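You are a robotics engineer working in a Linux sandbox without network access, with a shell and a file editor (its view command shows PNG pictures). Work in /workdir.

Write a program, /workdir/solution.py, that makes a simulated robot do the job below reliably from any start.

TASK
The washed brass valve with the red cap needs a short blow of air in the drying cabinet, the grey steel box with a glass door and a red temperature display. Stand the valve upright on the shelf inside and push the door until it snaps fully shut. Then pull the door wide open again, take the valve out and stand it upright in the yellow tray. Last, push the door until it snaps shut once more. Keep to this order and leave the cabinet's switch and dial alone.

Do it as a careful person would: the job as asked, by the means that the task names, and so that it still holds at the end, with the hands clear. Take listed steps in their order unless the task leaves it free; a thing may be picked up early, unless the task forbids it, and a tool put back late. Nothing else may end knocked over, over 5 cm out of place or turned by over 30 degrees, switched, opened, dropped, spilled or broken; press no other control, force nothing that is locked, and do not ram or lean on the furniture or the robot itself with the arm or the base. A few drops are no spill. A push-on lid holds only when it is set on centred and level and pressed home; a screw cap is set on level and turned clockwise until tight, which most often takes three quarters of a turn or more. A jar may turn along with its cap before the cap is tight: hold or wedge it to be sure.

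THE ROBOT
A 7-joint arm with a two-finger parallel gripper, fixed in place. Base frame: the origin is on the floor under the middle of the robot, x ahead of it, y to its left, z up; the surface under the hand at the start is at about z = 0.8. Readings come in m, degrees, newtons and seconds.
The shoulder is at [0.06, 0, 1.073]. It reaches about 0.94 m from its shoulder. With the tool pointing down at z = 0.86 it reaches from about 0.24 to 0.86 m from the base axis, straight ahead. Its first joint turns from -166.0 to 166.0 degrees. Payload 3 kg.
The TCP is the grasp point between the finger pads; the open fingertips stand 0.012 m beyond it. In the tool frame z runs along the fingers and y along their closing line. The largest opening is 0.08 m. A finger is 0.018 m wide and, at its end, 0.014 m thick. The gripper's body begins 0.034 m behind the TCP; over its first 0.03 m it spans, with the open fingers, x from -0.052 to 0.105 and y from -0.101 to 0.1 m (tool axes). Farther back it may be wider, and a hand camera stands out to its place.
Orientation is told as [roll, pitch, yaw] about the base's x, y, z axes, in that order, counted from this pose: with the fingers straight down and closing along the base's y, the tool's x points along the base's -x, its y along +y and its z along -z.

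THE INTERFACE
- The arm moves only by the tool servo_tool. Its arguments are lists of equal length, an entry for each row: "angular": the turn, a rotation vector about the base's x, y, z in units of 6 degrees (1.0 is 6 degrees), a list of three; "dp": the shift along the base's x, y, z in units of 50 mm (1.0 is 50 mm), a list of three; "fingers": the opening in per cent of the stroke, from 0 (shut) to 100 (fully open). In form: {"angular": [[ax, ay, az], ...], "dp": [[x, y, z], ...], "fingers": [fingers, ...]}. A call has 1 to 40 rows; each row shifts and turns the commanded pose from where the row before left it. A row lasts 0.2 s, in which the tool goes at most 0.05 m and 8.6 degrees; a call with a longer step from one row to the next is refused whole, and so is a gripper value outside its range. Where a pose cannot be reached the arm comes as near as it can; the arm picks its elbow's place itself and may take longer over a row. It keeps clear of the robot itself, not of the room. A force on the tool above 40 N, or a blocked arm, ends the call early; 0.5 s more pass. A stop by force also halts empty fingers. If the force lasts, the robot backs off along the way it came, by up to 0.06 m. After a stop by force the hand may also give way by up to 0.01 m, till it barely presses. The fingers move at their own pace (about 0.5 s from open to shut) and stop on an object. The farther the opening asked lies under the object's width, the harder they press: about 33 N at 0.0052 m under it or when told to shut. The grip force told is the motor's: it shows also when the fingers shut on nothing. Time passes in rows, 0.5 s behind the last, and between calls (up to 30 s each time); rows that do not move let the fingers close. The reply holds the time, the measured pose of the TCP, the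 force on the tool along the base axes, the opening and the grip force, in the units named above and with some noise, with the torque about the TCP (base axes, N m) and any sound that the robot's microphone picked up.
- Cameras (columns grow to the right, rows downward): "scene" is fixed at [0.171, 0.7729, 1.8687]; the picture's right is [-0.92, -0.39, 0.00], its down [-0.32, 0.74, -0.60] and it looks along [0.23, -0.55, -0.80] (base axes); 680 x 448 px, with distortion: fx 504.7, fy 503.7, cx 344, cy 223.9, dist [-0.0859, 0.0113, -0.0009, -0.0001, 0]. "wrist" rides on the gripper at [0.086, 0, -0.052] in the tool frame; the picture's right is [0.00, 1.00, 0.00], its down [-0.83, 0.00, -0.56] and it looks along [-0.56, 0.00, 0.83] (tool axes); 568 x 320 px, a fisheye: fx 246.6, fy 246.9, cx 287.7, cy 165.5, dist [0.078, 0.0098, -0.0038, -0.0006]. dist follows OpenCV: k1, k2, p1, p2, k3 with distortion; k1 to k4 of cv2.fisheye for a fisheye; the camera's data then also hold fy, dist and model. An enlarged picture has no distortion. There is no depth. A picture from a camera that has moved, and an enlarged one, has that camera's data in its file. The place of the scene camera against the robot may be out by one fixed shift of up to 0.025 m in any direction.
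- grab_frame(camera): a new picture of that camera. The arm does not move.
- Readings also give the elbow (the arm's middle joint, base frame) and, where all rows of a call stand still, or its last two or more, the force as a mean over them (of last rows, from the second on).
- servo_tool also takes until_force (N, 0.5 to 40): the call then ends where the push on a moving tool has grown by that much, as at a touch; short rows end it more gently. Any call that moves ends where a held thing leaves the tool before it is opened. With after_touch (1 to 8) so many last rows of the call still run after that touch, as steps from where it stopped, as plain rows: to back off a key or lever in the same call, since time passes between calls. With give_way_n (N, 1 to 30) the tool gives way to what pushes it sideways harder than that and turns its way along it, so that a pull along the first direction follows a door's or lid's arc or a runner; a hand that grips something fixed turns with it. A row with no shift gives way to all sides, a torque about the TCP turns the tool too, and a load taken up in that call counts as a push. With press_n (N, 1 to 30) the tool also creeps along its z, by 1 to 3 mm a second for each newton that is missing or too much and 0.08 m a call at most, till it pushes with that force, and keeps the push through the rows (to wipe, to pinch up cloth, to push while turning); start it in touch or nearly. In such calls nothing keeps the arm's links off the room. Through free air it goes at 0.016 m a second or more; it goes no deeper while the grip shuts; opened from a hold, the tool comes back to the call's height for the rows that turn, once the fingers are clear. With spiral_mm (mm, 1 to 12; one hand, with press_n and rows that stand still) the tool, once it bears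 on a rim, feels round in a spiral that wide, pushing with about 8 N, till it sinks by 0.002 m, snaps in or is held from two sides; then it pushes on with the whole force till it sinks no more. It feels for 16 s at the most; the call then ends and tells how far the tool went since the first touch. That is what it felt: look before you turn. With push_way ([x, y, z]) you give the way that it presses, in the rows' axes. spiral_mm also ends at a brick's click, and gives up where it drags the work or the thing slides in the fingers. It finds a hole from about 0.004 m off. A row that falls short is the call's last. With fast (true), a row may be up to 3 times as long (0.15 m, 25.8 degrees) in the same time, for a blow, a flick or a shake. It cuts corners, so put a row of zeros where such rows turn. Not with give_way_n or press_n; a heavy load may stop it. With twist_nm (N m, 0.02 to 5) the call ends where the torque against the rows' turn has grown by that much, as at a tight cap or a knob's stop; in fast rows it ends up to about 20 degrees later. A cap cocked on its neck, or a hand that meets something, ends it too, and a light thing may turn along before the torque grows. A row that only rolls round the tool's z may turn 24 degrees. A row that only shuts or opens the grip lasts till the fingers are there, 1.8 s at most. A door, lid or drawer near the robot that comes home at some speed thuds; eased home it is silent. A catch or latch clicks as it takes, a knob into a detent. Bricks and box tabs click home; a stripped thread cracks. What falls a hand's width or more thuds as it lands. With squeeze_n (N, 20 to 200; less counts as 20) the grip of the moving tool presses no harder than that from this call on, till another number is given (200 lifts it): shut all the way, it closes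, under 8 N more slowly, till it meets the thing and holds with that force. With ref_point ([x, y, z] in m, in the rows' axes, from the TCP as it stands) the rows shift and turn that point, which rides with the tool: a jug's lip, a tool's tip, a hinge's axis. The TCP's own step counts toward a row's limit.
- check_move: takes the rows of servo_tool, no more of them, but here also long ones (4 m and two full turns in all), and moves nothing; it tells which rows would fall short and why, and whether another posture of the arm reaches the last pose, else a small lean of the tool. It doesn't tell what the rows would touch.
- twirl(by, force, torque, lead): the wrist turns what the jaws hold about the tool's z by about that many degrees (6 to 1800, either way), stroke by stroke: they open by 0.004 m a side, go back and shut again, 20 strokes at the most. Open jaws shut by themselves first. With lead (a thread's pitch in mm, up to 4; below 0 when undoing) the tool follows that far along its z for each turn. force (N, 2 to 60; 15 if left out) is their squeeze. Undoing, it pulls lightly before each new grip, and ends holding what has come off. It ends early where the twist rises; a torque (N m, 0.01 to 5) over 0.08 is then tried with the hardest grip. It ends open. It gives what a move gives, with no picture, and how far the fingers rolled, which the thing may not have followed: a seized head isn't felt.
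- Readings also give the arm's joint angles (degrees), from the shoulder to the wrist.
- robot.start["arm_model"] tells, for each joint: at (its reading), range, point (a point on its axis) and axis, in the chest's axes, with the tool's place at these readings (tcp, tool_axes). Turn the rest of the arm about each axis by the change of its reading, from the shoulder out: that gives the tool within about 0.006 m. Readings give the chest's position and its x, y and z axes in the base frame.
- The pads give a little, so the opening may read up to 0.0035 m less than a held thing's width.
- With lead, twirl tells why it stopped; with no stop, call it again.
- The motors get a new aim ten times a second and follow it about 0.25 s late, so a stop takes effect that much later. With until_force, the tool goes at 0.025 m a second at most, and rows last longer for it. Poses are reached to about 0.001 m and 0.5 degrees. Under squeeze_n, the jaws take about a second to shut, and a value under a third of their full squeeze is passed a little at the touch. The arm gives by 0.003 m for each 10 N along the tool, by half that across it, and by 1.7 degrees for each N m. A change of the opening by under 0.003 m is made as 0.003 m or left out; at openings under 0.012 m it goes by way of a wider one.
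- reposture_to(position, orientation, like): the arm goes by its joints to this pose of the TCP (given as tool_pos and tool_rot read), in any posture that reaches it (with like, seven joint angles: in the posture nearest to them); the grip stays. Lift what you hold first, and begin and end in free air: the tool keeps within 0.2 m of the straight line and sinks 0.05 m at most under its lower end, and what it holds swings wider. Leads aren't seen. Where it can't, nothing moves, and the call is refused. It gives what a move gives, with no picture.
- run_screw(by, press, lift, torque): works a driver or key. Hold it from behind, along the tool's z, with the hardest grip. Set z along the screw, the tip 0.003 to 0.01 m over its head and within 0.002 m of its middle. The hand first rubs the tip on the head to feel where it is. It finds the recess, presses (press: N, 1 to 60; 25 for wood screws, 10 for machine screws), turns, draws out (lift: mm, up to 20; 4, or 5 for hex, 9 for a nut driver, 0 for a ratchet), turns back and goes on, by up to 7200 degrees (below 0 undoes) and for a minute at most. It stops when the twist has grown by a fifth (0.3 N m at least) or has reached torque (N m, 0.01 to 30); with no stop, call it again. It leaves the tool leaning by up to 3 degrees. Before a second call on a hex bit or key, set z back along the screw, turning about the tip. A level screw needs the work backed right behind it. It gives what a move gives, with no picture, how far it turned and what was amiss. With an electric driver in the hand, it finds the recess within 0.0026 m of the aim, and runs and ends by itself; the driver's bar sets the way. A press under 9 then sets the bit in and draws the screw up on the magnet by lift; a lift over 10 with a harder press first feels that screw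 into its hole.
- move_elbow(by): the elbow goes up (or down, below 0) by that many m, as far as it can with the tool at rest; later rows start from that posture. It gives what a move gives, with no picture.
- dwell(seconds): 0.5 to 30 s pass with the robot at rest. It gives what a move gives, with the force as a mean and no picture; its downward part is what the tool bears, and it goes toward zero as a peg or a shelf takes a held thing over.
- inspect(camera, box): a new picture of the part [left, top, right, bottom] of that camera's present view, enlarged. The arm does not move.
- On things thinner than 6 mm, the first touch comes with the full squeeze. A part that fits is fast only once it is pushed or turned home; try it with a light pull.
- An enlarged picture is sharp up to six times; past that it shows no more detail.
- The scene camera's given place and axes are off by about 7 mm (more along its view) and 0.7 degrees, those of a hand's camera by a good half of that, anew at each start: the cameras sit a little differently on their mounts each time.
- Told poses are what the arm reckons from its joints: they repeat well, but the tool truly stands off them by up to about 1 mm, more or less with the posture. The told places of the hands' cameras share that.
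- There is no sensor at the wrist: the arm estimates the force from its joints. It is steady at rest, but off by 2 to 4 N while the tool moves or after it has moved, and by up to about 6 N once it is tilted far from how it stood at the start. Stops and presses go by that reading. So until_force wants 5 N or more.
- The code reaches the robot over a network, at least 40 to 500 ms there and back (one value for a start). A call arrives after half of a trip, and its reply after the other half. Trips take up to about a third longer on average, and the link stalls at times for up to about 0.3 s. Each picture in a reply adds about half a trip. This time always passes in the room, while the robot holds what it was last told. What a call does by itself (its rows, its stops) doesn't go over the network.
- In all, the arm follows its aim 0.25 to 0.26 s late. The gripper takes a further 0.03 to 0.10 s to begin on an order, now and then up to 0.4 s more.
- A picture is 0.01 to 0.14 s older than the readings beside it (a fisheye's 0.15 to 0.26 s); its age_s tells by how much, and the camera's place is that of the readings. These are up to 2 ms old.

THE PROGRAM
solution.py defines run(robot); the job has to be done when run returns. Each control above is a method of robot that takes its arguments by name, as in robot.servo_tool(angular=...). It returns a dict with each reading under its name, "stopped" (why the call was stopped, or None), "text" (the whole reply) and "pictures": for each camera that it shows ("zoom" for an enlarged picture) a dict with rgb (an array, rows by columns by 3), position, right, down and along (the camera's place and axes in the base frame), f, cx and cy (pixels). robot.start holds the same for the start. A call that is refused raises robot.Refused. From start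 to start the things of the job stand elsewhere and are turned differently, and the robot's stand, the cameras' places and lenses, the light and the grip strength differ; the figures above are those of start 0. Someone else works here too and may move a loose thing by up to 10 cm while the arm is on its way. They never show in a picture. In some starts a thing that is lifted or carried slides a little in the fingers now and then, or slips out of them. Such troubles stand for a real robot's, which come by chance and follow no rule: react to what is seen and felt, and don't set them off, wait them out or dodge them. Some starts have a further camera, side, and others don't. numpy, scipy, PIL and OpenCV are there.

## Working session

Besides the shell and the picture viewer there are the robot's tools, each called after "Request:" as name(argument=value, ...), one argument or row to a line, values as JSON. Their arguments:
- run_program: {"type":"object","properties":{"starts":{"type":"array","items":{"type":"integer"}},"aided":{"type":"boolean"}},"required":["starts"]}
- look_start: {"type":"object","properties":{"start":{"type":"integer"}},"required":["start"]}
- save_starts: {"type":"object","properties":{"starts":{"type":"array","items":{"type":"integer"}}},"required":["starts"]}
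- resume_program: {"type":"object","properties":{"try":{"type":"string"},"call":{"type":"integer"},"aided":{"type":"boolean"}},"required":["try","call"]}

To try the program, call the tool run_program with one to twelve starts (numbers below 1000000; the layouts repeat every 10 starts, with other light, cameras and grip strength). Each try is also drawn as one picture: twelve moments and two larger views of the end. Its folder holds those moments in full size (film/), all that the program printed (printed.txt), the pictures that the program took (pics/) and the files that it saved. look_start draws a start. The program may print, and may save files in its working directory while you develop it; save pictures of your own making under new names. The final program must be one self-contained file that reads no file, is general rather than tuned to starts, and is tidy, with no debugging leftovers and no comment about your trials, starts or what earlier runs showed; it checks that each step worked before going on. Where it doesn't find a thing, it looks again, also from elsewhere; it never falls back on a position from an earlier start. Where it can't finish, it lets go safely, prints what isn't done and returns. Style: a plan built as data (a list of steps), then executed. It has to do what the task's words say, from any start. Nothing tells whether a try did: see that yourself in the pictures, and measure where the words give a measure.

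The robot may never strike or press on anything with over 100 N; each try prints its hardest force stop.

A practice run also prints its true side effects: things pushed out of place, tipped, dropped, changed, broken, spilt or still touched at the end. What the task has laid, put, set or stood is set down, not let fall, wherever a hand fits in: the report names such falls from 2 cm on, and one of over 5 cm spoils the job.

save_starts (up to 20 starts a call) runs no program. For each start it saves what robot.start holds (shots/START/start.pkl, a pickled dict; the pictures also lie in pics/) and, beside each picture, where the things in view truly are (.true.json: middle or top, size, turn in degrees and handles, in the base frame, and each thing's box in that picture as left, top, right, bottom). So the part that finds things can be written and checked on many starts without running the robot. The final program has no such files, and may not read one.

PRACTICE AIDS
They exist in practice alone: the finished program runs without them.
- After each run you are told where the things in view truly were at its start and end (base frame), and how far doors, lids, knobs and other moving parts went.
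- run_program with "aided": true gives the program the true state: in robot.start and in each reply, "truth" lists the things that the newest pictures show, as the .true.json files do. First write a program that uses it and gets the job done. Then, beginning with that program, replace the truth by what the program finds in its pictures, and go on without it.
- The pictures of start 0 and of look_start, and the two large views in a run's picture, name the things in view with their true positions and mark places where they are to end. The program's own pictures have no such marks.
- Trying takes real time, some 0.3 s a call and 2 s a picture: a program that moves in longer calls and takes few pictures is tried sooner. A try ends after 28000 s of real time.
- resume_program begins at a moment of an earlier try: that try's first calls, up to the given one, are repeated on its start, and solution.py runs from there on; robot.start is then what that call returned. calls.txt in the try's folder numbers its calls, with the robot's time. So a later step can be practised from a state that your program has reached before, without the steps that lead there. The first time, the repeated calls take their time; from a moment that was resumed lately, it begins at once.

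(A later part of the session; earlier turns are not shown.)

```bash
cd /workdir && cat src/h_job.py
```

```text
# ---------------------------------------------------------------- the job

# Views in the cabinet's frame: where the camera is, what it looks at, and the hand's roll.
HIGH_VIEW = ((-0.3, -0.72, 0.55), (0.0, -0.43, 0.15), ON_TOP)
RIGHT_VIEW = ((-0.33, -0.6, 0.55), (0.0, -0.42, 0.12), UNDER)
LEFT_VIEW = ((-0.36, -0.16, 0.55), (0.0, -0.25, 0.12), UNDER)
BEARINGS = (0.0, 45.0, -45.0, 90.0, -90.0)
HANDLE_WIDTH = 0.012
TOUCH, FEEL = 7.0, 12.0      # newtons that tell that the valve is borne, or that the hand is blocked
MOST_MOVES, MOST_TRIES = 15, 6


class Job:
    """What is known of the room, and the steps that the plan is made of."""

    def __init__(self, robot):
        self.robot, self.hand = robot, Hand(robot)
        self.arm, self.room = self.hand.arm, Room()
        self.mount, self.tray_hue = np.zeros(6), None
        self.last_seen = None        # about where the valve is when its pose is not known
        self.was_set_down = False    # whether the valve was last left by setting it down
        self.hold = None             # the slant and the height at which the valve is held

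    @property
    def cabinet(self):
        return self.room.cabinet

    # ---- getting about

    def ranked(self, routes):
        return rank_routes(self.arm, self.room, routes)

    def begin(self, routes):
        """Bring the arm to the start of the best of these ranked routes, and return that route."""
        joints = self.hand.joints
        routes = sorted(routes, key=lambda route: route.score + np.abs(route.posture - joints).sum() / 1500)
        for route in routes[:6]:
            opening = route.points()[0, OPENING]
            path = joint_path(self.arm, self.room, joints, route.posture, max(opening, self.hand.width))
            if path is not None:
                self.hand.take_posture(path)
                if self.hand.opening != opening:
                    self.hand.fingers(opening)
                return route
        raise Trouble("the arm finds no clear way")

    def let_go(self):
        """Put down or let loose whatever the fingers hold, and draw the hand back."""
        hand = self.hand
        if self.cabinet is None:
            return
        if hand.opening == SHUT and hand.grips(BARREL_WIDTH):
            hand.shift(-0.13 * UP, 0.004, until_force=TOUCH)
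        if hand.opening == SHUT and hand.width > 0.005:
            hand.fingers(min(hand.width + 0.026, OPEN))
        way = hand.axes[:, 2]
        here = waypoint(hand.position, heading_of(way), -np.degrees(np.arcsin(way[2])), ON_TOP, OPEN, 0)
        for point in stand_off(self.room, here, 0.05):
            hand.shift(point[:3] - hand.position, 0.01, until_force=20)

    # ---- looking

    def picture(self):
        reply = self.robot.grab_frame(camera="wrist")
        return Picture(reply["pictures"]["wrist"], self.hand.width, self.mount, self.tray_hue)

    def close_up(self, picture, target):
        middle = picture.pixels(target)
        box = np.clip([middle - 85, middle + 85], 0, picture.size).astype(int)
        if (box[1] - box[0]).min() < 60:
            raise Trouble("the cabinet's panel is out of view")
        reply = self.robot.inspect(camera="wrist", box=box.ravel().tolist())
        return Picture(reply["pictures"]["zoom"], self.hand.width, self.mount)

    def look(self, eye, target, rolls):
        """A picture from about this place, in a list that is empty if the arm can't get there."""
        door = self.cabinet.door if self.cabinet else 0.0
        routes = self.ranked([route for roll in rolls for route in view_routes(eye, target, roll, OPEN, door)])
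        if not routes:
            return []
        self.begin(routes)
        return [self.picture()]

    def look_from(self, view, cabinet=None):
        eye, target, roll = view
        return self.look(*(cabinet or self.cabinet).to_base([eye, target]), [roll])

    def look_around(self):
        """Pictures from high over the bench, one bearing after another."""
        for bearing in BEARINGS:
            place = self.arm.shoulder * [1, 1, 0] + 0.36 * level(bearing) + TRAVEL_Z * UP
            door = self.cabinet.door if self.cabinet else 0.0
            routes = self.ranked([Route({"view": [waypoint(place, bearing, 80, UNDER, OPEN, door)]})])
            if routes:
                self.begin(routes)
                yield self.picture()

    def look_closely(self, place):
        """Pictures of this place from its right, its left and farther back."""
        x, y, _ = self.cabinet.from_base(place)
        near = min(x - 0.1, -0.15)
        eyes = self.cabinet.to_base([(near, y - 0.13, 0.34), (near, y + 0.13, 0.34), (near - 0.16, y, 0.28)])
        return [picture for eye in eyes for picture in self.look(eye, place, [UNDER, ON_TOP])]

    def find_cabinet(self):
        """Measure where the cabinet stands; return the pictures taken for it."""
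        self.hand.shift((TRAVEL_Z - self.hand.position[2]) * UP)
        for rough in filter(None, map(spot_cabinet, self.look_around())):
            pictures, close_ups = [], []
            for view in (HIGH_VIEW, RIGHT_VIEW, LEFT_VIEW):
                for picture in self.look_from(view, rough):
                    pictures.append(picture)
                    close_ups.append(self.close_up(picture, rough.to_base(PANEL_MIDDLE)))
            for guess in filter(None, chain([rough], map(spot_cabinet, pictures))):
                cabinet, mount = fit_cabinet(pictures + close_ups, guess)
                if cabinet:
                    self.room.cabinet, self.mount = cabinet, mount
                    return pictures
        raise Trouble("the cabinet was not found")

    def find_door(self, pictures=()):
        """Measure how far the door is open, in these pictures or else in new ones."""
        new = (picture for view in (RIGHT_VIEW, HIGH_VIEW) for picture in self.look_from(view))
        angle = measure_door(chain(pictures, new), self.cabinet)
        if angle is None:
            raise Trouble("the door was not made out")
        self.cabinet.door = angle
        return angle

    def find_tray(self, pictures):
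        """Measure where the tray stands and what lies in it, beginning with these pictures."""
        around = Placed(self.cabinet.to_base([-0.12, -0.45, 0]), self.cabinet.yaw + 90)
        tray = fit_tray(pictures, around, 0.7, 90) or fit_tray(list(self.look_around()), around, 1.0, 90)
        if tray:
            bearing = heading_of(tray.origin - self.arm.shoulder)
            for offset, roll in ((0.22 * level(bearing), UNDER), (0.2 * level(bearing + 90), ON_TOP)):
                pictures = pictures + self.look(tray.origin - offset + 0.42 * UP, tray.origin, [roll])
            tray = fit_tray(pictures, tray, 0.15, 45)
        if not tray:
            raise Trouble("the tray was not found")
        self.room.tray, self.tray_hue = map_tray(pictures, tray), pictures[-1].tray_hue

    def find_valve(self):
        """Find the valve, near where it was last seen or anywhere else, and see how it rests."""
        room = self.room
        pictures = [] if self.last_seen is None else self.look_closely(self.last_seen)
        valve = any_valve(pictures, room)
        seen_well = valve and np.linalg.norm((valve.at(0.06) - self.last_seen)[:2]) < 0.11
        if not valve:
            pictures += chain(*map(self.look_from, (LEFT_VIEW, RIGHT_VIEW, HIGH_VIEW)))
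            valve = any_valve(pictures, room) or any_valve(pictures + list(self.look_around()), room)
        if not valve:
            raise Trouble("the valve was not found")
        if not seen_well:
            room.valve = valve
            valve = any_valve(self.look_closely(valve.at(0.06)), room) or valve
        room.valve = settled(valve, room, 9)

    def lose_valve(self, place=None):
        """Forget the valve's pose, but for its being on what lies under this place or its old one."""
        if place is None and self.room.valve:
            place = self.room.valve.at(0.06)
        if place is not None:
            self.last_seen = np.r_[place[:2], surface_at(self.room, place)[1] + 0.03]
        self.room.valve = None

    # ---- the valve

    def reach_valve(self, route):
        """Bring the fingers round the valve, following it by eye; tell if it is still there."""
        valve, shift = self.room.valve, np.zeros(3)
        for leg in ("ready", "grip"):
            picture = self.picture()
            if valve.lean < 1:
                now = standing_valve(picture, valve.foot, 0.13)
            else:
                now = None if valve_is_gone(picture, valve) else valve
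            if now is None:
                self.room.mishaps.append(route[leg][0])
                raise Trouble("the valve is no longer where it was")
            self.room.valve, shift = now, now.foot - valve.foot
            if np.linalg.norm(shift) > 0.008:
                self.hand.go(route["view"])
                return False
            if self.hand.drive([changed(route[leg][0], shift)], 0.005, until_force=FEEL):
                self.room.mishaps.append(route[leg][0])
                raise Trouble("the hand met something on its way to the valve")
        return True

    def as_held(self, point, turn=0.0):
        """The waypoint, pitched by this turn, at the height for the valve as it is held now."""
        lowest = point[2] - perched(point, 0.0)[2]
        return perched(point, lowest, pitch=point[PITCH] + turn, slant=self.hold[0], held=self.hold[1])

    def righted(self, point):
        """The waypoint pitched, as far as there is room, to undo the valve's tilt in the fingers."""
        tilt = self.hold[0] - point[SLANT]
        if abs(tilt) < 4:
            return self.as_held(point)
        here = changed(self.hand.where(self.as_held(point)), contact=AT_VALVE)
        routes = [Route({"here": [here], **release_legs(self.room, self.as_held(point, share * tilt))},
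                        (1 - share) * abs(tilt) / 4, self.hand.joints) for share in np.linspace(0, 1, 6)]
        routes = rank_routes(self.arm, self.room, routes, 0.01)
        return routes[0]["down"][0] if routes else self.as_held(point)

    def check_hold(self):
        if not self.hand.grips(BARREL_WIDTH):
            raise Trouble("the valve is not in the fingers")

    def bring(self, points, length=0.025, **options):
        """Go through the waypoints with the valve in hand."""
        try:
            self.hand.go([self.as_held(point) for point in points], length, **options)
        finally:
            self.check_hold()

    def set_down(self, rest):
        """Lower the valve to this waypoint till it is borne, and open the fingers."""
        hand = self.hand
        self.bring([changed(rest, z=max(hand.aim[0][2], rest[2] + 0.012))], 0.01)
        hand.drive([changed(rest, 0.008 * UP)], 0.004, until_force=TOUCH)
        for _ in range(3):
            self.check_hold()
            touched = hand.drive([changed(rest, -0.014 * UP)], 0.001, until_force=TOUCH)
            if hand.position[2] < rest[2] + 0.005:
                break
        self.check_hold()
        if not touched or hand.position[2] > rest[2] + 0.009:
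            self.room.mishaps.append(rest)
            raise Trouble("the valve did not come to rest at the height it should")
        hand.fingers(RELEASE)

    def watch_load(self, point, bias):
        """Look how the valve sits in the fingers now, and that the tray is still in its place."""
        picture, here = self.picture(), self.hand.where(self.as_held(point))
        seen = seen_hold(picture, here) - bias
        self.hold = np.where(np.isnan(seen), self.hold, seen)
        if self.room.tray and tray_has_moved(picture, self.room.tray, held_valve(here)):
            self.room.tray = None
            raise Trouble("the tray no longer stands where it was")

    def carry(self, route):
        """Grip the valve, carry it along the route and set it down; else put it back."""
        hand, grip, down = self.hand, route["grip"][0], route["down"][0]
        hand.fingers(SHUT)
        self.hold, self.was_set_down, passed = grip[SLANT:], False, [grip]
        try:
            self.check_hold()
            # What seems a little off while the valve still rests is the camera's doing.
            off = np.nan_to_num(seen_hold(self.picture(), hand.where(grip)) - self.hold)
            bias = np.clip(off, [-5, -0.005], [5, 0.005])
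            for leg in ("lift", "out", "along", "near", "over"):
                passed += route[leg]
                self.bring(route[leg], 0.01 if leg == "lift" else 0.025)
                self.watch_load(passed[-1], bias)
            rest = self.righted(down)
            if held_valve(down).lean < 1 and held_valve(rest).lean > 10:
                raise Trouble("the valve hangs too much askew to be stood here")
            self.set_down(rest)
            self.was_set_down = True
        except Trouble:
            if hand.grips(BARREL_WIDTH):
                self.bring(way_back(passed, hand.position), 0.005, until_force=2 * FEEL)
                self.set_down(self.righted(changed(grip, contact=AT_VALVE)))
            raise
        finally:
            self.lose_valve(hand.position)
        hand.go(stand_off(self.room, hand.where(rest), 0.05), 0.012)
        if held_valve(down).lean < 1:
            self.room.valve = standing_valve(self.picture(), held_valve(down).foot, 0.012)

    def rake(self, route):
        """Lay the shut fingers over the valve and draw it along."""
        hand, touch = self.hand, route["touch"][0]
        self.room.mishaps.append(touch)     # should the valve stay put, another way is tried
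        if valve_is_gone(self.picture(), self.room.valve):
            raise Trouble("the valve is no longer where it was")
        if hand.drive(route["ready"], 0.005, until_force=FEEL):
            raise Trouble("the hand met something on its way to the valve")
        hand.drive([changed(touch, -0.004 * UP)], 0.001, until_force=TOUCH)
        hand.shift(route["rake"][0][:3] - touch[:3], 0.004, until_force=FEEL)
        self.lose_valve(hand.position)
        hand.shift(0.035 * UP, 0.01)
        self.let_go()

    def valve_routes(self, surface):
        """Routes that stand the valve on this surface, or else bring it a move nearer to that."""
        arm, room = self.arm, self.room
        spots = tray_spots(room.tray) if surface == "tray" else [(self.cabinet.to_base(SHELF_SPOT), 0.0)]
        known_well = min(room.valve.lean, abs(room.valve.lean - 90)) < 0.1
        return ((known_well and standing_routes(arm, room, spots))
                or standing_routes(arm, room, bench_spots(room))
                or laying_routes(arm, room) or raking_routes(arm, room))

    # ---- the door

    def pull_handle(self):
        """Take the handle and pull the door out of its catch till it stands ajar."""
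        hand, cabinet = self.hand, self.cabinet
        route = self.begin(self.ranked(handle_routes(cabinet, AJAR)))
        if hand.drive(route["grip"], 0.005, until_force=FEEL):
            self.room.mishaps.append(route["grip"][0])
            raise Trouble("the hand met something on its way to the handle")
        hand.fingers(SHUT)
        # The handle draws the hand to where it truly is.
        aside = hand.axes[:, 1] * (hand.axes[:, 1] @ (hand.position - route["grip"][0][:3]))
        for point in route["pull"]:
            if not hand.grips(HANDLE_WIDTH):
                raise Trouble("the handle is not in the fingers")
            if hand.drive([changed(point, aside)], 0.002 if point[DOOR] < 5 else 0.01):
                raise Trouble("the door does not follow the pull")
            cabinet.door = point[DOOR]
        hand.fingers(route["release"][0][OPENING])
        hand.go([changed(route["off"][0], aside)])

    def reach_edge(self, goal):
        """Put the shut fingers behind the door's top rail; return the route that swings it."""
        route = self.begin(self.ranked(edge_routes(self.arm, self.cabinet, goal)))
        if self.hand.drive(route["ready"], 0.005, until_force=FEEL):
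            raise Trouble("the fingers met something beside the door")
        return route

    def press_home(self, route):
        """Swing the door to and press it, a little at a time, till its catch has taken."""
        hand, inward = self.hand, level(self.cabinet.yaw)
        shut = route["sweep"][-1]
        hand.heard = ""
        hand.go(route["sweep"][:-1] + [changed(shut, -0.022 * inward)], 0.015)
        enough = 35.0
        for _ in range(25):
            stopped = hand.shift(0.002 * inward, 0.001)
            push = -hand.force @ inward
            if stopped or push > enough:
                return (hand.position - shut[:3]) @ inward > -0.008 or "heard: click" in hand.heard
            if "heard: click" in hand.heard:
                enough = min(enough, max(push + 7, 20.0))
        return False

    # ---- the steps of the plan

    def survey(self):
        self.room = Room()
        pictures = self.find_cabinet()
        self.find_door(pictures[:2][::-1])
        self.find_tray(pictures)
        valve = any_valve(pictures, self.room)
        if valve and settled(valve, self.room, 20).lean < 1:
            self.room.valve = settled(valve, self.room, 20)

    def stand_valve(self, surface):
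        room = self.room
        if surface == "tray" and room.valve and surface_at(room, room.valve.foot)[0] == "shelf":
            room.tray = None
        for _ in range(MOST_MOVES):
            if room.tray is None:
                self.find_tray(self.look_from(LEFT_VIEW) + self.look_from(RIGHT_VIEW))
            if room.valve is None:
                self.find_valve()
            arrived = room.valve.lean < 1 and surface_at(room, room.valve.foot)[0] == surface
            if arrived and self.was_set_down:
                return
            routes = self.valve_routes(surface)
            if not routes and arrived:
                return
            if not routes:
                raise Trouble("the hand can't get at the valve")
            route = self.begin(routes)
            try:
                if "rake" in route.legs:
                    self.rake(route)
                elif self.reach_valve(route):
                    self.carry(route)
            except Trouble as trouble:
                print(f"Looking for the valve again: {trouble}.")
                self.recover(Job.stand_valve)
        raise Trouble("the valve did not get to its place")

    def check_valve(self, surface):
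        valve = self.room.valve
        if valve:
            eye = valve.at(0.36) - 0.15 * unit((valve.foot - self.arm.shoulder) * [1, 1, 0])
            pictures = self.look(eye, valve.at(CAP_HEIGHT), [UNDER, ON_TOP])
            if any(standing_valve(picture, valve.foot, 0.01) for picture in pictures):
                return
        self.lose_valve()
        self.stand_valve(surface)

    def shut_door(self):
        route = self.reach_edge(0.0)
        latched = self.press_home(route)
        self.hand.go(route["off"], 0.012)
        self.cabinet.door = 0.0
        if self.find_door() > 3 or not latched:
            raise Trouble("the door did not snap shut")

    def open_door(self):
        if self.cabinet.door < AJAR - 8:
            self.pull_handle()
        if self.cabinet.door < WIDE_OPEN - 8:
            route = self.reach_edge(WIDE_OPEN)
            self.hand.go(route["sweep"] + route["off"], 0.015)
            self.cabinet.door = WIDE_OPEN
            if self.find_door() < WIDE_OPEN - 8:
                raise Trouble("the door is not wide open")

    def recover(self, step):
        """After trouble in this step: get the hand free, and look again at what it was about."""
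        self.let_go()
        if step in (Job.shut_door, Job.open_door):
            self.find_door()
        elif self.cabinet:
            self.lose_valve()


PLAN = [
    ("find the cabinet, the tray and the valve", Job.survey),
    ("see that the door stands wide open", Job.open_door),
    ("stand the valve on the shelf", Job.stand_valve, "shelf"),
    ("push the door shut", Job.shut_door),
    ("pull the door wide open", Job.open_door),
    ("stand the valve in the tray", Job.stand_valve, "tray"),
    ("push the door shut again", Job.shut_door),
    ("see that the valve still stands in the tray", Job.check_valve, "tray"),
]


def attempt(job, name, step, *arguments):
    """Try a step till it has worked; tell whether it did."""
    for tried in range(MOST_TRIES):
        try:
            if tried:
                job.recover(step)
            step(job, *arguments)
            return True
        except (Trouble, job.robot.Refused) as trouble:
            print(f"{name}: {trouble}")
    return False


def run(robot):
    job = Job(robot)
    for number, entry in enumerate(PLAN):
        if not attempt(job, *entry):
            job.let_go()
            print("Not done: " + "; ".join(name for name, *_ in PLAN[number:]))
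            return
    print("All steps are done.")
```

```bash
cd /workdir && cat src/c_routes.py src/d_hand.py
```

```text
# ---------------------------------------------------------------- families of routes

UNDER, ON_TOP = 0.0, 180.0
CAMERA_TILT = 34.2
GRIP_SLANTS = (15.0, 25.0, 33.0)
SHELF_SPOT = np.array([0.09, SHELF_MIDDLE_Y, SHELF_Z])
LANE_X = -0.125
CLEARANCE, RELEASE = 0.022, 0.06
# Ways to carry the valve: the lane's x, and how high over the bench the valve's foot goes,
# first into the tray and then along the lane.
CARRY_WAYS = [(x, *heights) for x in (-0.075, LANE_X, -0.16)
              for heights in ((0.047, CLEARANCE), (0.095, CLEARANCE), (0.095, 0.095))]
LYING_WAYS = (-135.0, -90.0, -45.0, 45.0, 90.0, 135.0, 180.0)
AJAR, WIDE_OPEN = 24.0, 100.0


def view_routes(eye, target, roll, opening, door):
    """Poses that put the hand's camera near this place and aim it at the target."""
    routes = []
    for *offset, twist in product((-0.07, 0.0, 0.07), (-0.07, 0.0, 0.07), (0.0, 0.07),
                                  (-15.0, 0.0, 15.0)):
        sight = target - eye - offset
        dip = np.degrees(np.arctan2(-sight[2], np.hypot(*sight[:2])))
        pitch = dip + CAMERA_TILT * np.cos(np.radians(roll))
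        point = waypoint(eye + offset, heading_of(sight) + twist, pitch, roll, opening, door)
        point[:3] -= tool_axes(point) @ CAMERA_PLACE
        routes.append(Route({"view": [point]}, 5 * np.linalg.norm(offset) + abs(twist) / 50))
    return routes


def surface_at(room, place):
    """The name and height of what a thing at this place rests on."""
    x, y, z = room.cabinet.from_base(place)
    if x > 0.037 and -0.36 < y < 0 and z > SHELF_Z - 0.015:
        return "shelf", room.cabinet.origin[2] + SHELF_Z
    if room.tray is not None and (np.abs(room.tray.from_base(place)[:2]) < TRAY_HALF).all():
        return "tray", room.cabinet.origin[2] + TRAY_FLOOR_Z
    return "bench", room.cabinet.origin[2]


def lane(room, margin, x=LANE_X):
    """Places on the open strip of bench that leads along the cabinet's front to the tray."""
    places = room.cabinet.to_base([(x, y, 0) for y in np.arange(-0.14, -0.7, -0.02)])
    if room.tray is None:
        return places[:12]
    return places[:max(1, np.logical_and.accumulate(room.tray.gaps(places) > margin).sum())]


def bench_spots(room):
    """Places on the lane to stand the valve on for a fresh grip, each with a cost."""
    return [(place, 0.0) for place in lane(room, 0.09)[:8][::-3]]


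def perched(point, z, **columns):
    """The waypoint at the height that puts the lowest part of the held valve at this z."""
    point = changed(point, **columns)
    rise = held_axis(point)[2]
    below = max(point[HELD] * rise, (point[HELD] - VALVE_HEIGHT) * rise)
    return changed(point, z=z + below + 0.02 * np.sqrt(1 - min(rise ** 2, 1)))


def stand_off(room, point, distance):
    """The hand drawn back along its fingers, and from there out of the cabinet or else up."""
    back = backed(point, distance)
    x, y, _ = room.cabinet.from_base(back[:3])
    if x > -0.05 and -0.36 < y < 0:
        return back, changed(back, (-0.06 - x) * level(room.cabinet.yaw))
    return back, changed(back, 0.08 * UP)


def way_to_lane(room, grip, x, hop, travel):
    """Four waypoints that lift the valve and bring it to the lane, at the height of travel.

    In and next to the tray it goes up by the hop first.
    """
    bench = room.cabinet.origin[2]
    upright = held_axis(grip)[2] > 0.98
    places = lane(room, 0.075 if upright else 0.13, x)
    onward = (places[np.argmin(np.linalg.norm(places - grip[:3], axis=1))] - grip[:3]) * [1, 1, 0]
    lifted = changed(grip, (CLEARANCE if upright else 0.012) * UP)
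    if room.tray is not None and room.tray.gaps(grip[:3] * [1, 1, 0] + bench * UP) < 0.11:
        free = changed(grip, z=max(perched(grip, bench + hop)[2], grip[2] + CLEARANCE))
    else:
        free = changed(grip, CLEARANCE * UP + onward * min(1, 0.06 / (np.linalg.norm(onward) + 1e-6)))
    gate = changed(grip, onward, z=free[2], contact=CARRYING)
    return [lifted, free, gate, perched(gate, bench + travel)]


def grips(room, slants=(), pitches=(), heights=(GRIP_HEIGHT,)):
    """Routes that come to the valve with the fingers on either side of its body."""
    valve, routes = room.valve, []
    upright = valve.lean < 1
    first = room.cabinet.yaw if upright else heading_of(valve.axis)
    for heading in first + np.arange(-180.0, 180, 12 if upright else 20):
        askew = abs(valve.axis @ level(heading + 90))
        lean = np.degrees(np.arctan2(valve.axis @ level(heading), valve.axis[2]))
        openings = (OPEN,) if upright or askew > 0.1 else (OPEN, 0.06, 0.048)
        for pitch, held, opening in product([*pitches, *(lean + np.array(slants))], heights, openings):
            if askew < (0.7 if pitches else 0.4) and 10 < pitch < 122:
                point = waypoint(valve.at(held), heading, pitch, ON_TOP, opening, room.cabinet.door)
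                grip = backed(point, GRIP_DEPTH, slant=pitch - lean, held=held)
                ready, view = stand_off(room, grip, 0.06 if upright else 0.04)
                cost = 1.5 * askew + 8 * abs(held - 0.05) + 10 * (OPEN - opening)
                routes.append(Route({"view": [view], "ready": [ready], "grip": [grip]}, cost))
    return routes


def release_legs(room, down):
    """The legs that bring the valve down to where this waypoint holds it, and leave it there."""
    release = changed(down, opening=RELEASE)
    return {"over": [changed(down, CLEARANCE * UP)], "down": [down], "release": [release],
            "back": list(stand_off(room, release, 0.05))}


def setting_at(room, place, heading, slant, held, lean=0.0):
    """The waypoint that holds the valve at rest at this place, standing or lying."""
    point = waypoint(place, heading, slant + lean, ON_TOP, BARREL_WIDTH, room.cabinet.door, AT_VALVE)
    return perched(point, place[2], slant=slant, held=held)


def carry_route(room, pick, down, cost, way):
    """The route of a grip, carried on along the lane to set the valve down."""
    grip = changed(pick["grip"][0], opening=BARREL_WIDTH, contact=AT_VALVE)
    down = changed(down, heading=grip[HEADING] + wrap(down[HEADING] - grip[HEADING]))
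    x, hop, travel = way
    out, back_in = way_to_lane(room, grip, *way), way_to_lane(room, down, *way)
    along = [perched(point, room.cabinet.origin[2] + travel)
             for point in np.linspace(out[3], back_in[3], 5)[1:]]
    legs = {**pick.legs, "lift": out[:1], "out": out[1:], "along": along,
            "near": [back_in[2], changed(back_in[1], contact=CARRYING)], **release_legs(room, down)}
    cost += pick.cost + abs(down[HEADING] - grip[HEADING]) / 600 + 2 * abs(x - LANE_X) + 3 * hop + 8 * travel
    return Route(legs, cost, pick.posture)


def way_back(points, position):
    """The waypoints that lie behind this place on the way through them, last first, but the start."""
    places = np.array(points)[:, :3]
    apart = np.linalg.norm(places - position, axis=1)
    detours = apart[:-1] + apart[1:] - np.linalg.norm(np.diff(places, axis=0), axis=1)
    return points[max(np.argmin(detours), 1):0:-1]


def few_of_each(routes, count):
    """Ranked routes thinned to this many postures for each route and side of the wrist."""
    kinds = {}
    for route in routes:
        kinds.setdefault((id(route.legs), route.posture[6] > 0), []).append(route)
    return [route for kind in kinds.values() for route in kind[::max(1, len(kind) // (2 * count))][:count]]


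def carry_routes(arm, room, pairs):
    """Ranked routes for the more promising of these (promise, grip, setting, cost)."""
    rng = np.random.default_rng(4)
    ways = rng.integers(len(CARRY_WAYS), size=1800)
    order = np.tile(np.arange(len(pairs)), 4)
    order = order[np.argsort([pairs[k][0] for k in order] - rng.gumbel(0, 0.5, len(order)))]
    routes = [carry_route(room, *pairs[k][1:], CARRY_WAYS[way]) for k, way in zip(order, ways)]
    return rank_routes(arm, room, rank_routes(arm, room, routes)[:80], step=0.01)


def standing_routes(arm, room, spots):
    """Ranked routes that stand the valve on one of the spots, given as (place, cost)."""
    picks = few_of_each(rank_routes(arm, room, grips(room, GRIP_SLANTS)), 5)
    if not picks:
        return []
    headings = room.cabinet.yaw + np.arange(-180.0, 180, 12)
    ends = [Route(release_legs(room, setting_at(room, place, heading, slant, GRIP_HEIGHT)), cost)
            for (place, cost), heading, slant in product(spots, headings, GRIP_SLANTS)]
    ends = few_of_each(rank_routes(arm, room, ends, 0.015, 600, 7200), 1)
    return carry_routes(arm, room, [
        (pick.score + end.score + np.abs(pick.posture - end.posture)[[4, 6]].sum() / 80,
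         pick, end["down"][0], end.cost)
        for pick, end in product(picks, ends) if abs(end["down"][0][SLANT] - pick["grip"][0][SLANT]) < 1])


def any_grips(room):
    return grips(room, pitches=(28.0, 42.0, 52.0, 64.0, 78.0, 90.0, 105.0), heights=(0.02, 0.045, 0.071))


def laying_routes(arm, room):
    """Ranked routes that take the fallen valve as they can and lay it down on the open lane."""
    picks = few_of_each(rank_routes(arm, room, any_grips(room), 0.015), 3)[:150]
    pairs = []
    for pick, place, way in product(picks, lane(room, 0.14)[:6][::-3], LYING_WAYS):
        pitch, slant, held = pick["grip"][0][[PITCH, SLANT, HELD]]
        lean = 90.0 if pitch > slant else -90.0
        down = setting_at(room, place, room.cabinet.yaw + way + 90 - lean, slant, held, lean)
        turn = abs(wrap(down[HEADING] - pick["grip"][0][HEADING]))
        pairs.append((pick.score + turn / 120, pick, down, 0.0))
    return carry_routes(arm, room, pairs)


def dragged(valve, height, by):
    """Where the lying valve ends when it is drawn along at this height; its far part trails."""
    lead, axis, span = valve.at(height), valve.axis, 2 * height - VALVE_HEIGHT
    for _ in range(10):
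        if abs(span) > 0.02:
            axis = unit(axis + by / 10 / span)
        lead = lead + by / 10
    return Valve(lead - height * axis, axis)


def raking_routes(arm, room):
    """Ranked routes that lay the shut fingers over the fallen valve and draw it where it is freer."""
    valve, door, routes = room.valve, room.cabinet.door, []
    for height, turn, length in product((0.02, 0.058, 0.08), (-120.0, -105.0, -90.0, -75.0, -60.0, 60.0, 75.0, 90.0, 105.0, 120.0),
                                        (0.03, 0.06, 0.09)):
        heading = heading_of(valve.axis) + turn
        by = -length * level(heading)
        after = replace(room, valve=dragged(valve, height, by))
        body = after.valve.at(np.linspace(0.015, 0.1, 6)[None, :, None])
        weight = after.valve.at(0.045) + 0.01 * unit(by)
        borne = surface_at(room, weight) == surface_at(room, valve.at(0.045))
        free = min(room.gaps(body, np.array([door])).min(), room.floor_gaps(body).min()) > 0.01
        if not borne or not free or room.cabinet.from_base(weight)[0] < BENCH_EDGE_X + 0.06:
            continue
        holds = np.array([route["grip"][0] for route in any_grips(after)])
        cost = 4 * crowding(np.sort(after.hand_clearance(holds, tool_axes(holds)))[-8:].mean() / 2) + 4 * length
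        for pitch in (27.0, 32.0, 38.0, 46.0, 58.0):
            touch = waypoint(valve.at(height), heading, pitch, ON_TOP, SHUT, door, AT_VALVE)
            touch = changed(touch, tool_axes(touch) @ [0.025, 0.0, -0.006])
            ready = changed(touch, 0.02 * UP, contact=FREE)
            legs = {"view": [stand_off(room, ready, 0.04)[1]], "ready": [backed(ready, 0.04), ready],
                    "touch": [touch], "rake": [changed(touch, by)],
                    "off": [changed(touch, by + 0.035 * UP)]}
            routes.append(Route(legs, cost + abs(abs(turn) - 90) / 100 + abs(pitch - 45) / 60))
    return rank_routes(arm, room, routes, 0.01)


def door_angles(first, last, count=12):
    return np.linspace(first, last, count + 1)


def edge_routes(arm, cabinet, goal):
    """Routes that swing the door to this angle with shut fingers behind its top rail."""
    side = 1.0 if goal < cabinet.door else -1.0
    face = 0.0 if side > 0 else DOOR_INSIDE
    height = DOOR_TOP - 0.011
    routes = []
    for first_along, last_along, pitch, roll, twist in product(
            (0.2, 0.26, 0.32), (0.26, 0.32), (90.0, 75.0), (0.0, ON_TOP), (-40.0, 0.0, 40.0)):
        sweep = []
        for door in door_angles(cabinet.door + 6 * side, goal):
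            along = first_along + (last_along - first_along) * len(sweep) / 12
            position = cabinet.on_door([along, face + 0.012 * side, height], door)
            heading = heading_of(position - arm.shoulder) + twist
            swung = min(door, cabinet.door) if side > 0 else max(door, cabinet.door)
            sweep.append(waypoint(position, heading, pitch, roll, SHUT, swung, AT_DOOR))
        off = changed(sweep[-1], cabinet.on_door([0, 0.025 * side, 0], goal) - cabinet.origin)
        legs = {"over": [changed(sweep[0], 0.05 * UP, contact=FREE)], "ready": [changed(sweep[0], contact=FREE)],
                "sweep": sweep[1:], "off": [off, changed(off, 0.06 * UP)]}
        routes.append(Route(legs, 0.5 * (0.32 - first_along) + 6 * (0.32 - last_along)))
    return routes


def handle_routes(cabinet, goal):
    """Routes that take the handle and pull the door to this angle; the bar turns in the grip."""
    routes = []
    for first_slant, swivel, (pitch, roll, height) in product(
            (-24.0, -12.0, 0.0, 12.0, 24.0), (0.0, 12.0, 24.0),
            ((5.0, ON_TOP, 0.19), (20.0, ON_TOP, 0.2), (10.0, 0.0, 0.19), (25.0, 0.0, 0.2),
             (40.0, 0.0, 0.21), (52.0, 0.0, 0.212))):
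        pull = []
        for door in door_angles(cabinet.door, goal):
            slant = first_slant + swivel * len(pull) / 12
            position = cabinet.on_door([HANDLE_ALONG, HANDLE_OUT, height], door)
            pull.append(waypoint(position, cabinet.yaw - door + slant, pitch, roll, 0.01, door,
                                 AT_DOOR))
        grip = changed(pull[0], opening=0.045)
        view = backed(grip, 0.09, contact=FREE)
        loose = changed(pull[-1], opening=0.035)
        off = changed(loose, -0.07 * level(loose[HEADING]))
        legs = {"view": [view], "grip": [grip], "pull": pull[1:],
                "release": [loose], "off": [off]}
        routes.append(Route(legs, abs(first_slant) / 150 + swivel / 60))
    return routes


# ---------------------------------------------------------------- driving the robot

TOOL_AT_ZERO = np.diag([-1.0, 1.0, -1.0])


class Hand:
    """Drives the tool through waypoints and keeps the newest readings."""

    def __init__(self, robot):
        self.robot, self.reading = robot, robot.start
        self.arm = Arm(robot.start)
        self.opening = OPEN
        self.aim = self.position, self.axes      # the commanded pose, where rows go on from
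        self.heard = ""

    @property
    def position(self):
        return np.array(self.reading["tool_pos"])

    @property
    def axes(self):
        turn = Rotation.from_euler("xyz", self.reading["tool_rot"], degrees=True)
        return turn.as_matrix() @ TOOL_AT_ZERO

    @property
    def joints(self):
        return np.array(self.reading["joint angles"])

    @property
    def force(self):
        return np.array(self.reading.get("mean force", self.reading["ft_force"]))

    @property
    def width(self):
        return self.reading["grip_width"]

    def grips(self, width):
        """Whether the fingers press on something about this wide."""
        return self.reading["grasp_force"] > 8 and 0.55 * width < self.width < 1.4 * width

    def where(self, like):
        """The commanded pose as a waypoint, with its angles near those of the given one."""
        position, axes = self.aim
        left = axes[:, 1] * np.cos(np.radians(like[ROLL]))
        heading = like[HEADING] + wrap(heading_of(left) - 90 - like[HEADING])
        pitch = np.degrees(np.arctan2(-axes[2, 2], axes[:, 2] @ level(heading)))
        return changed(like, position - like[:3], heading=heading, pitch=pitch)

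    def note(self, reading):
        self.reading = reading
        self.heard += reading["text"]
        return reading["stopped"]

    def rows(self, points, length):
        """Shifts and turns that lead from the commanded pose through the waypoints."""
        path = [self.where(points[0])]
        for point in points:
            count = steps_between(path[-1], point, length, min(6.0, 250 * length))
            path += list(np.linspace(path[-1], point, count + 1)[1:])
        path = np.array(path)
        axes = tool_axes(path)
        axes[0] = self.aim[1]
        return np.diff(path[:, :3], axis=0), rotation_vectors(axes[1:] @ axes[:-1].transpose(0, 2, 1))

    def servo(self, shifts, turns, **options):
        """Run the rows; tell why they stopped early, if they did."""
        for k in range(0, len(shifts), 40):
            part = slice(k, k + 40)
            stopped = self.note(self.robot.servo_tool(
                dp=(shifts[part] / 0.05).tolist(), angular=(np.degrees(turns[part]) / 6).tolist(),
                fingers=[100 * self.opening / OPEN] * len(shifts[part]), **options))
            if stopped:
                self.aim = self.position, self.axes
                return stopped
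            axes = self.aim[1]
            for turn in Rotation.from_rotvec(turns[part]).as_matrix():
                axes = turn @ axes
            self.aim = self.aim[0] + shifts[part].sum(0), axes
        return None

    def drive(self, points, length=0.025, **options):
        """Go through the waypoints in rows of this length; tell why it stopped early, if so."""
        return self.servo(*self.rows(points, length), **options)

    def go(self, points, length=0.025, **options):
        """Go through the waypoints in free air, all the way."""
        stopped = self.drive(points, length, **options)
        if stopped or np.linalg.norm(self.position - points[-1][:3]) > 0.008:
            self.aim = self.position, self.axes
            raise Trouble(f"the hand did not get through ({stopped or 'it fell short'})")

    def shift(self, by, length=0.025, **options):
        count = max(1, int(np.ceil(np.linalg.norm(by) / length)))
        return self.servo(np.tile(by / count, (count, 1)), np.zeros((count, 3)), **options)

    def fingers(self, opening, **options):
        self.opening = opening
        self.servo(np.zeros((3, 3)), np.zeros((3, 3)), **options)

    def take_posture(self, postures):
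        """Go by the joints through these postures, in stretches that are nearly straight."""
        for a, b in zip(postures, postures[1:]):
            tcp, _ = self.arm.pose(np.radians(np.linspace(a, b, 9)))
            bulge = np.linalg.norm(tcp - np.linspace(tcp[0], tcp[-1], 9), axis=1).max()
            if bulge > 0.04 or np.abs(b - a).max() > 70:
                self.take_posture([a, (a + b) / 2, b])
                continue
            position, axes = self.arm.pose(np.radians([b]))
            angles = Rotation.from_matrix(axes[0] @ TOOL_AT_ZERO).as_euler("xyz", degrees=True)
            try:
                stopped = self.note(self.robot.reposture_to(
                    position=position[0].tolist(), orientation=angles.tolist(), like=b.tolist()))
            except self.robot.Refused as refusal:
                raise Trouble(f"the arm refused a posture ({refusal})") from None
            self.aim = self.position, self.axes
            reached, wanted = self.arm.spheres(np.radians([self.joints, b]))[:, 2:]
            if stopped or np.abs(reached - wanted).max() > 0.05:
                raise Trouble(f"the arm did not reach a posture ({stopped})")
```

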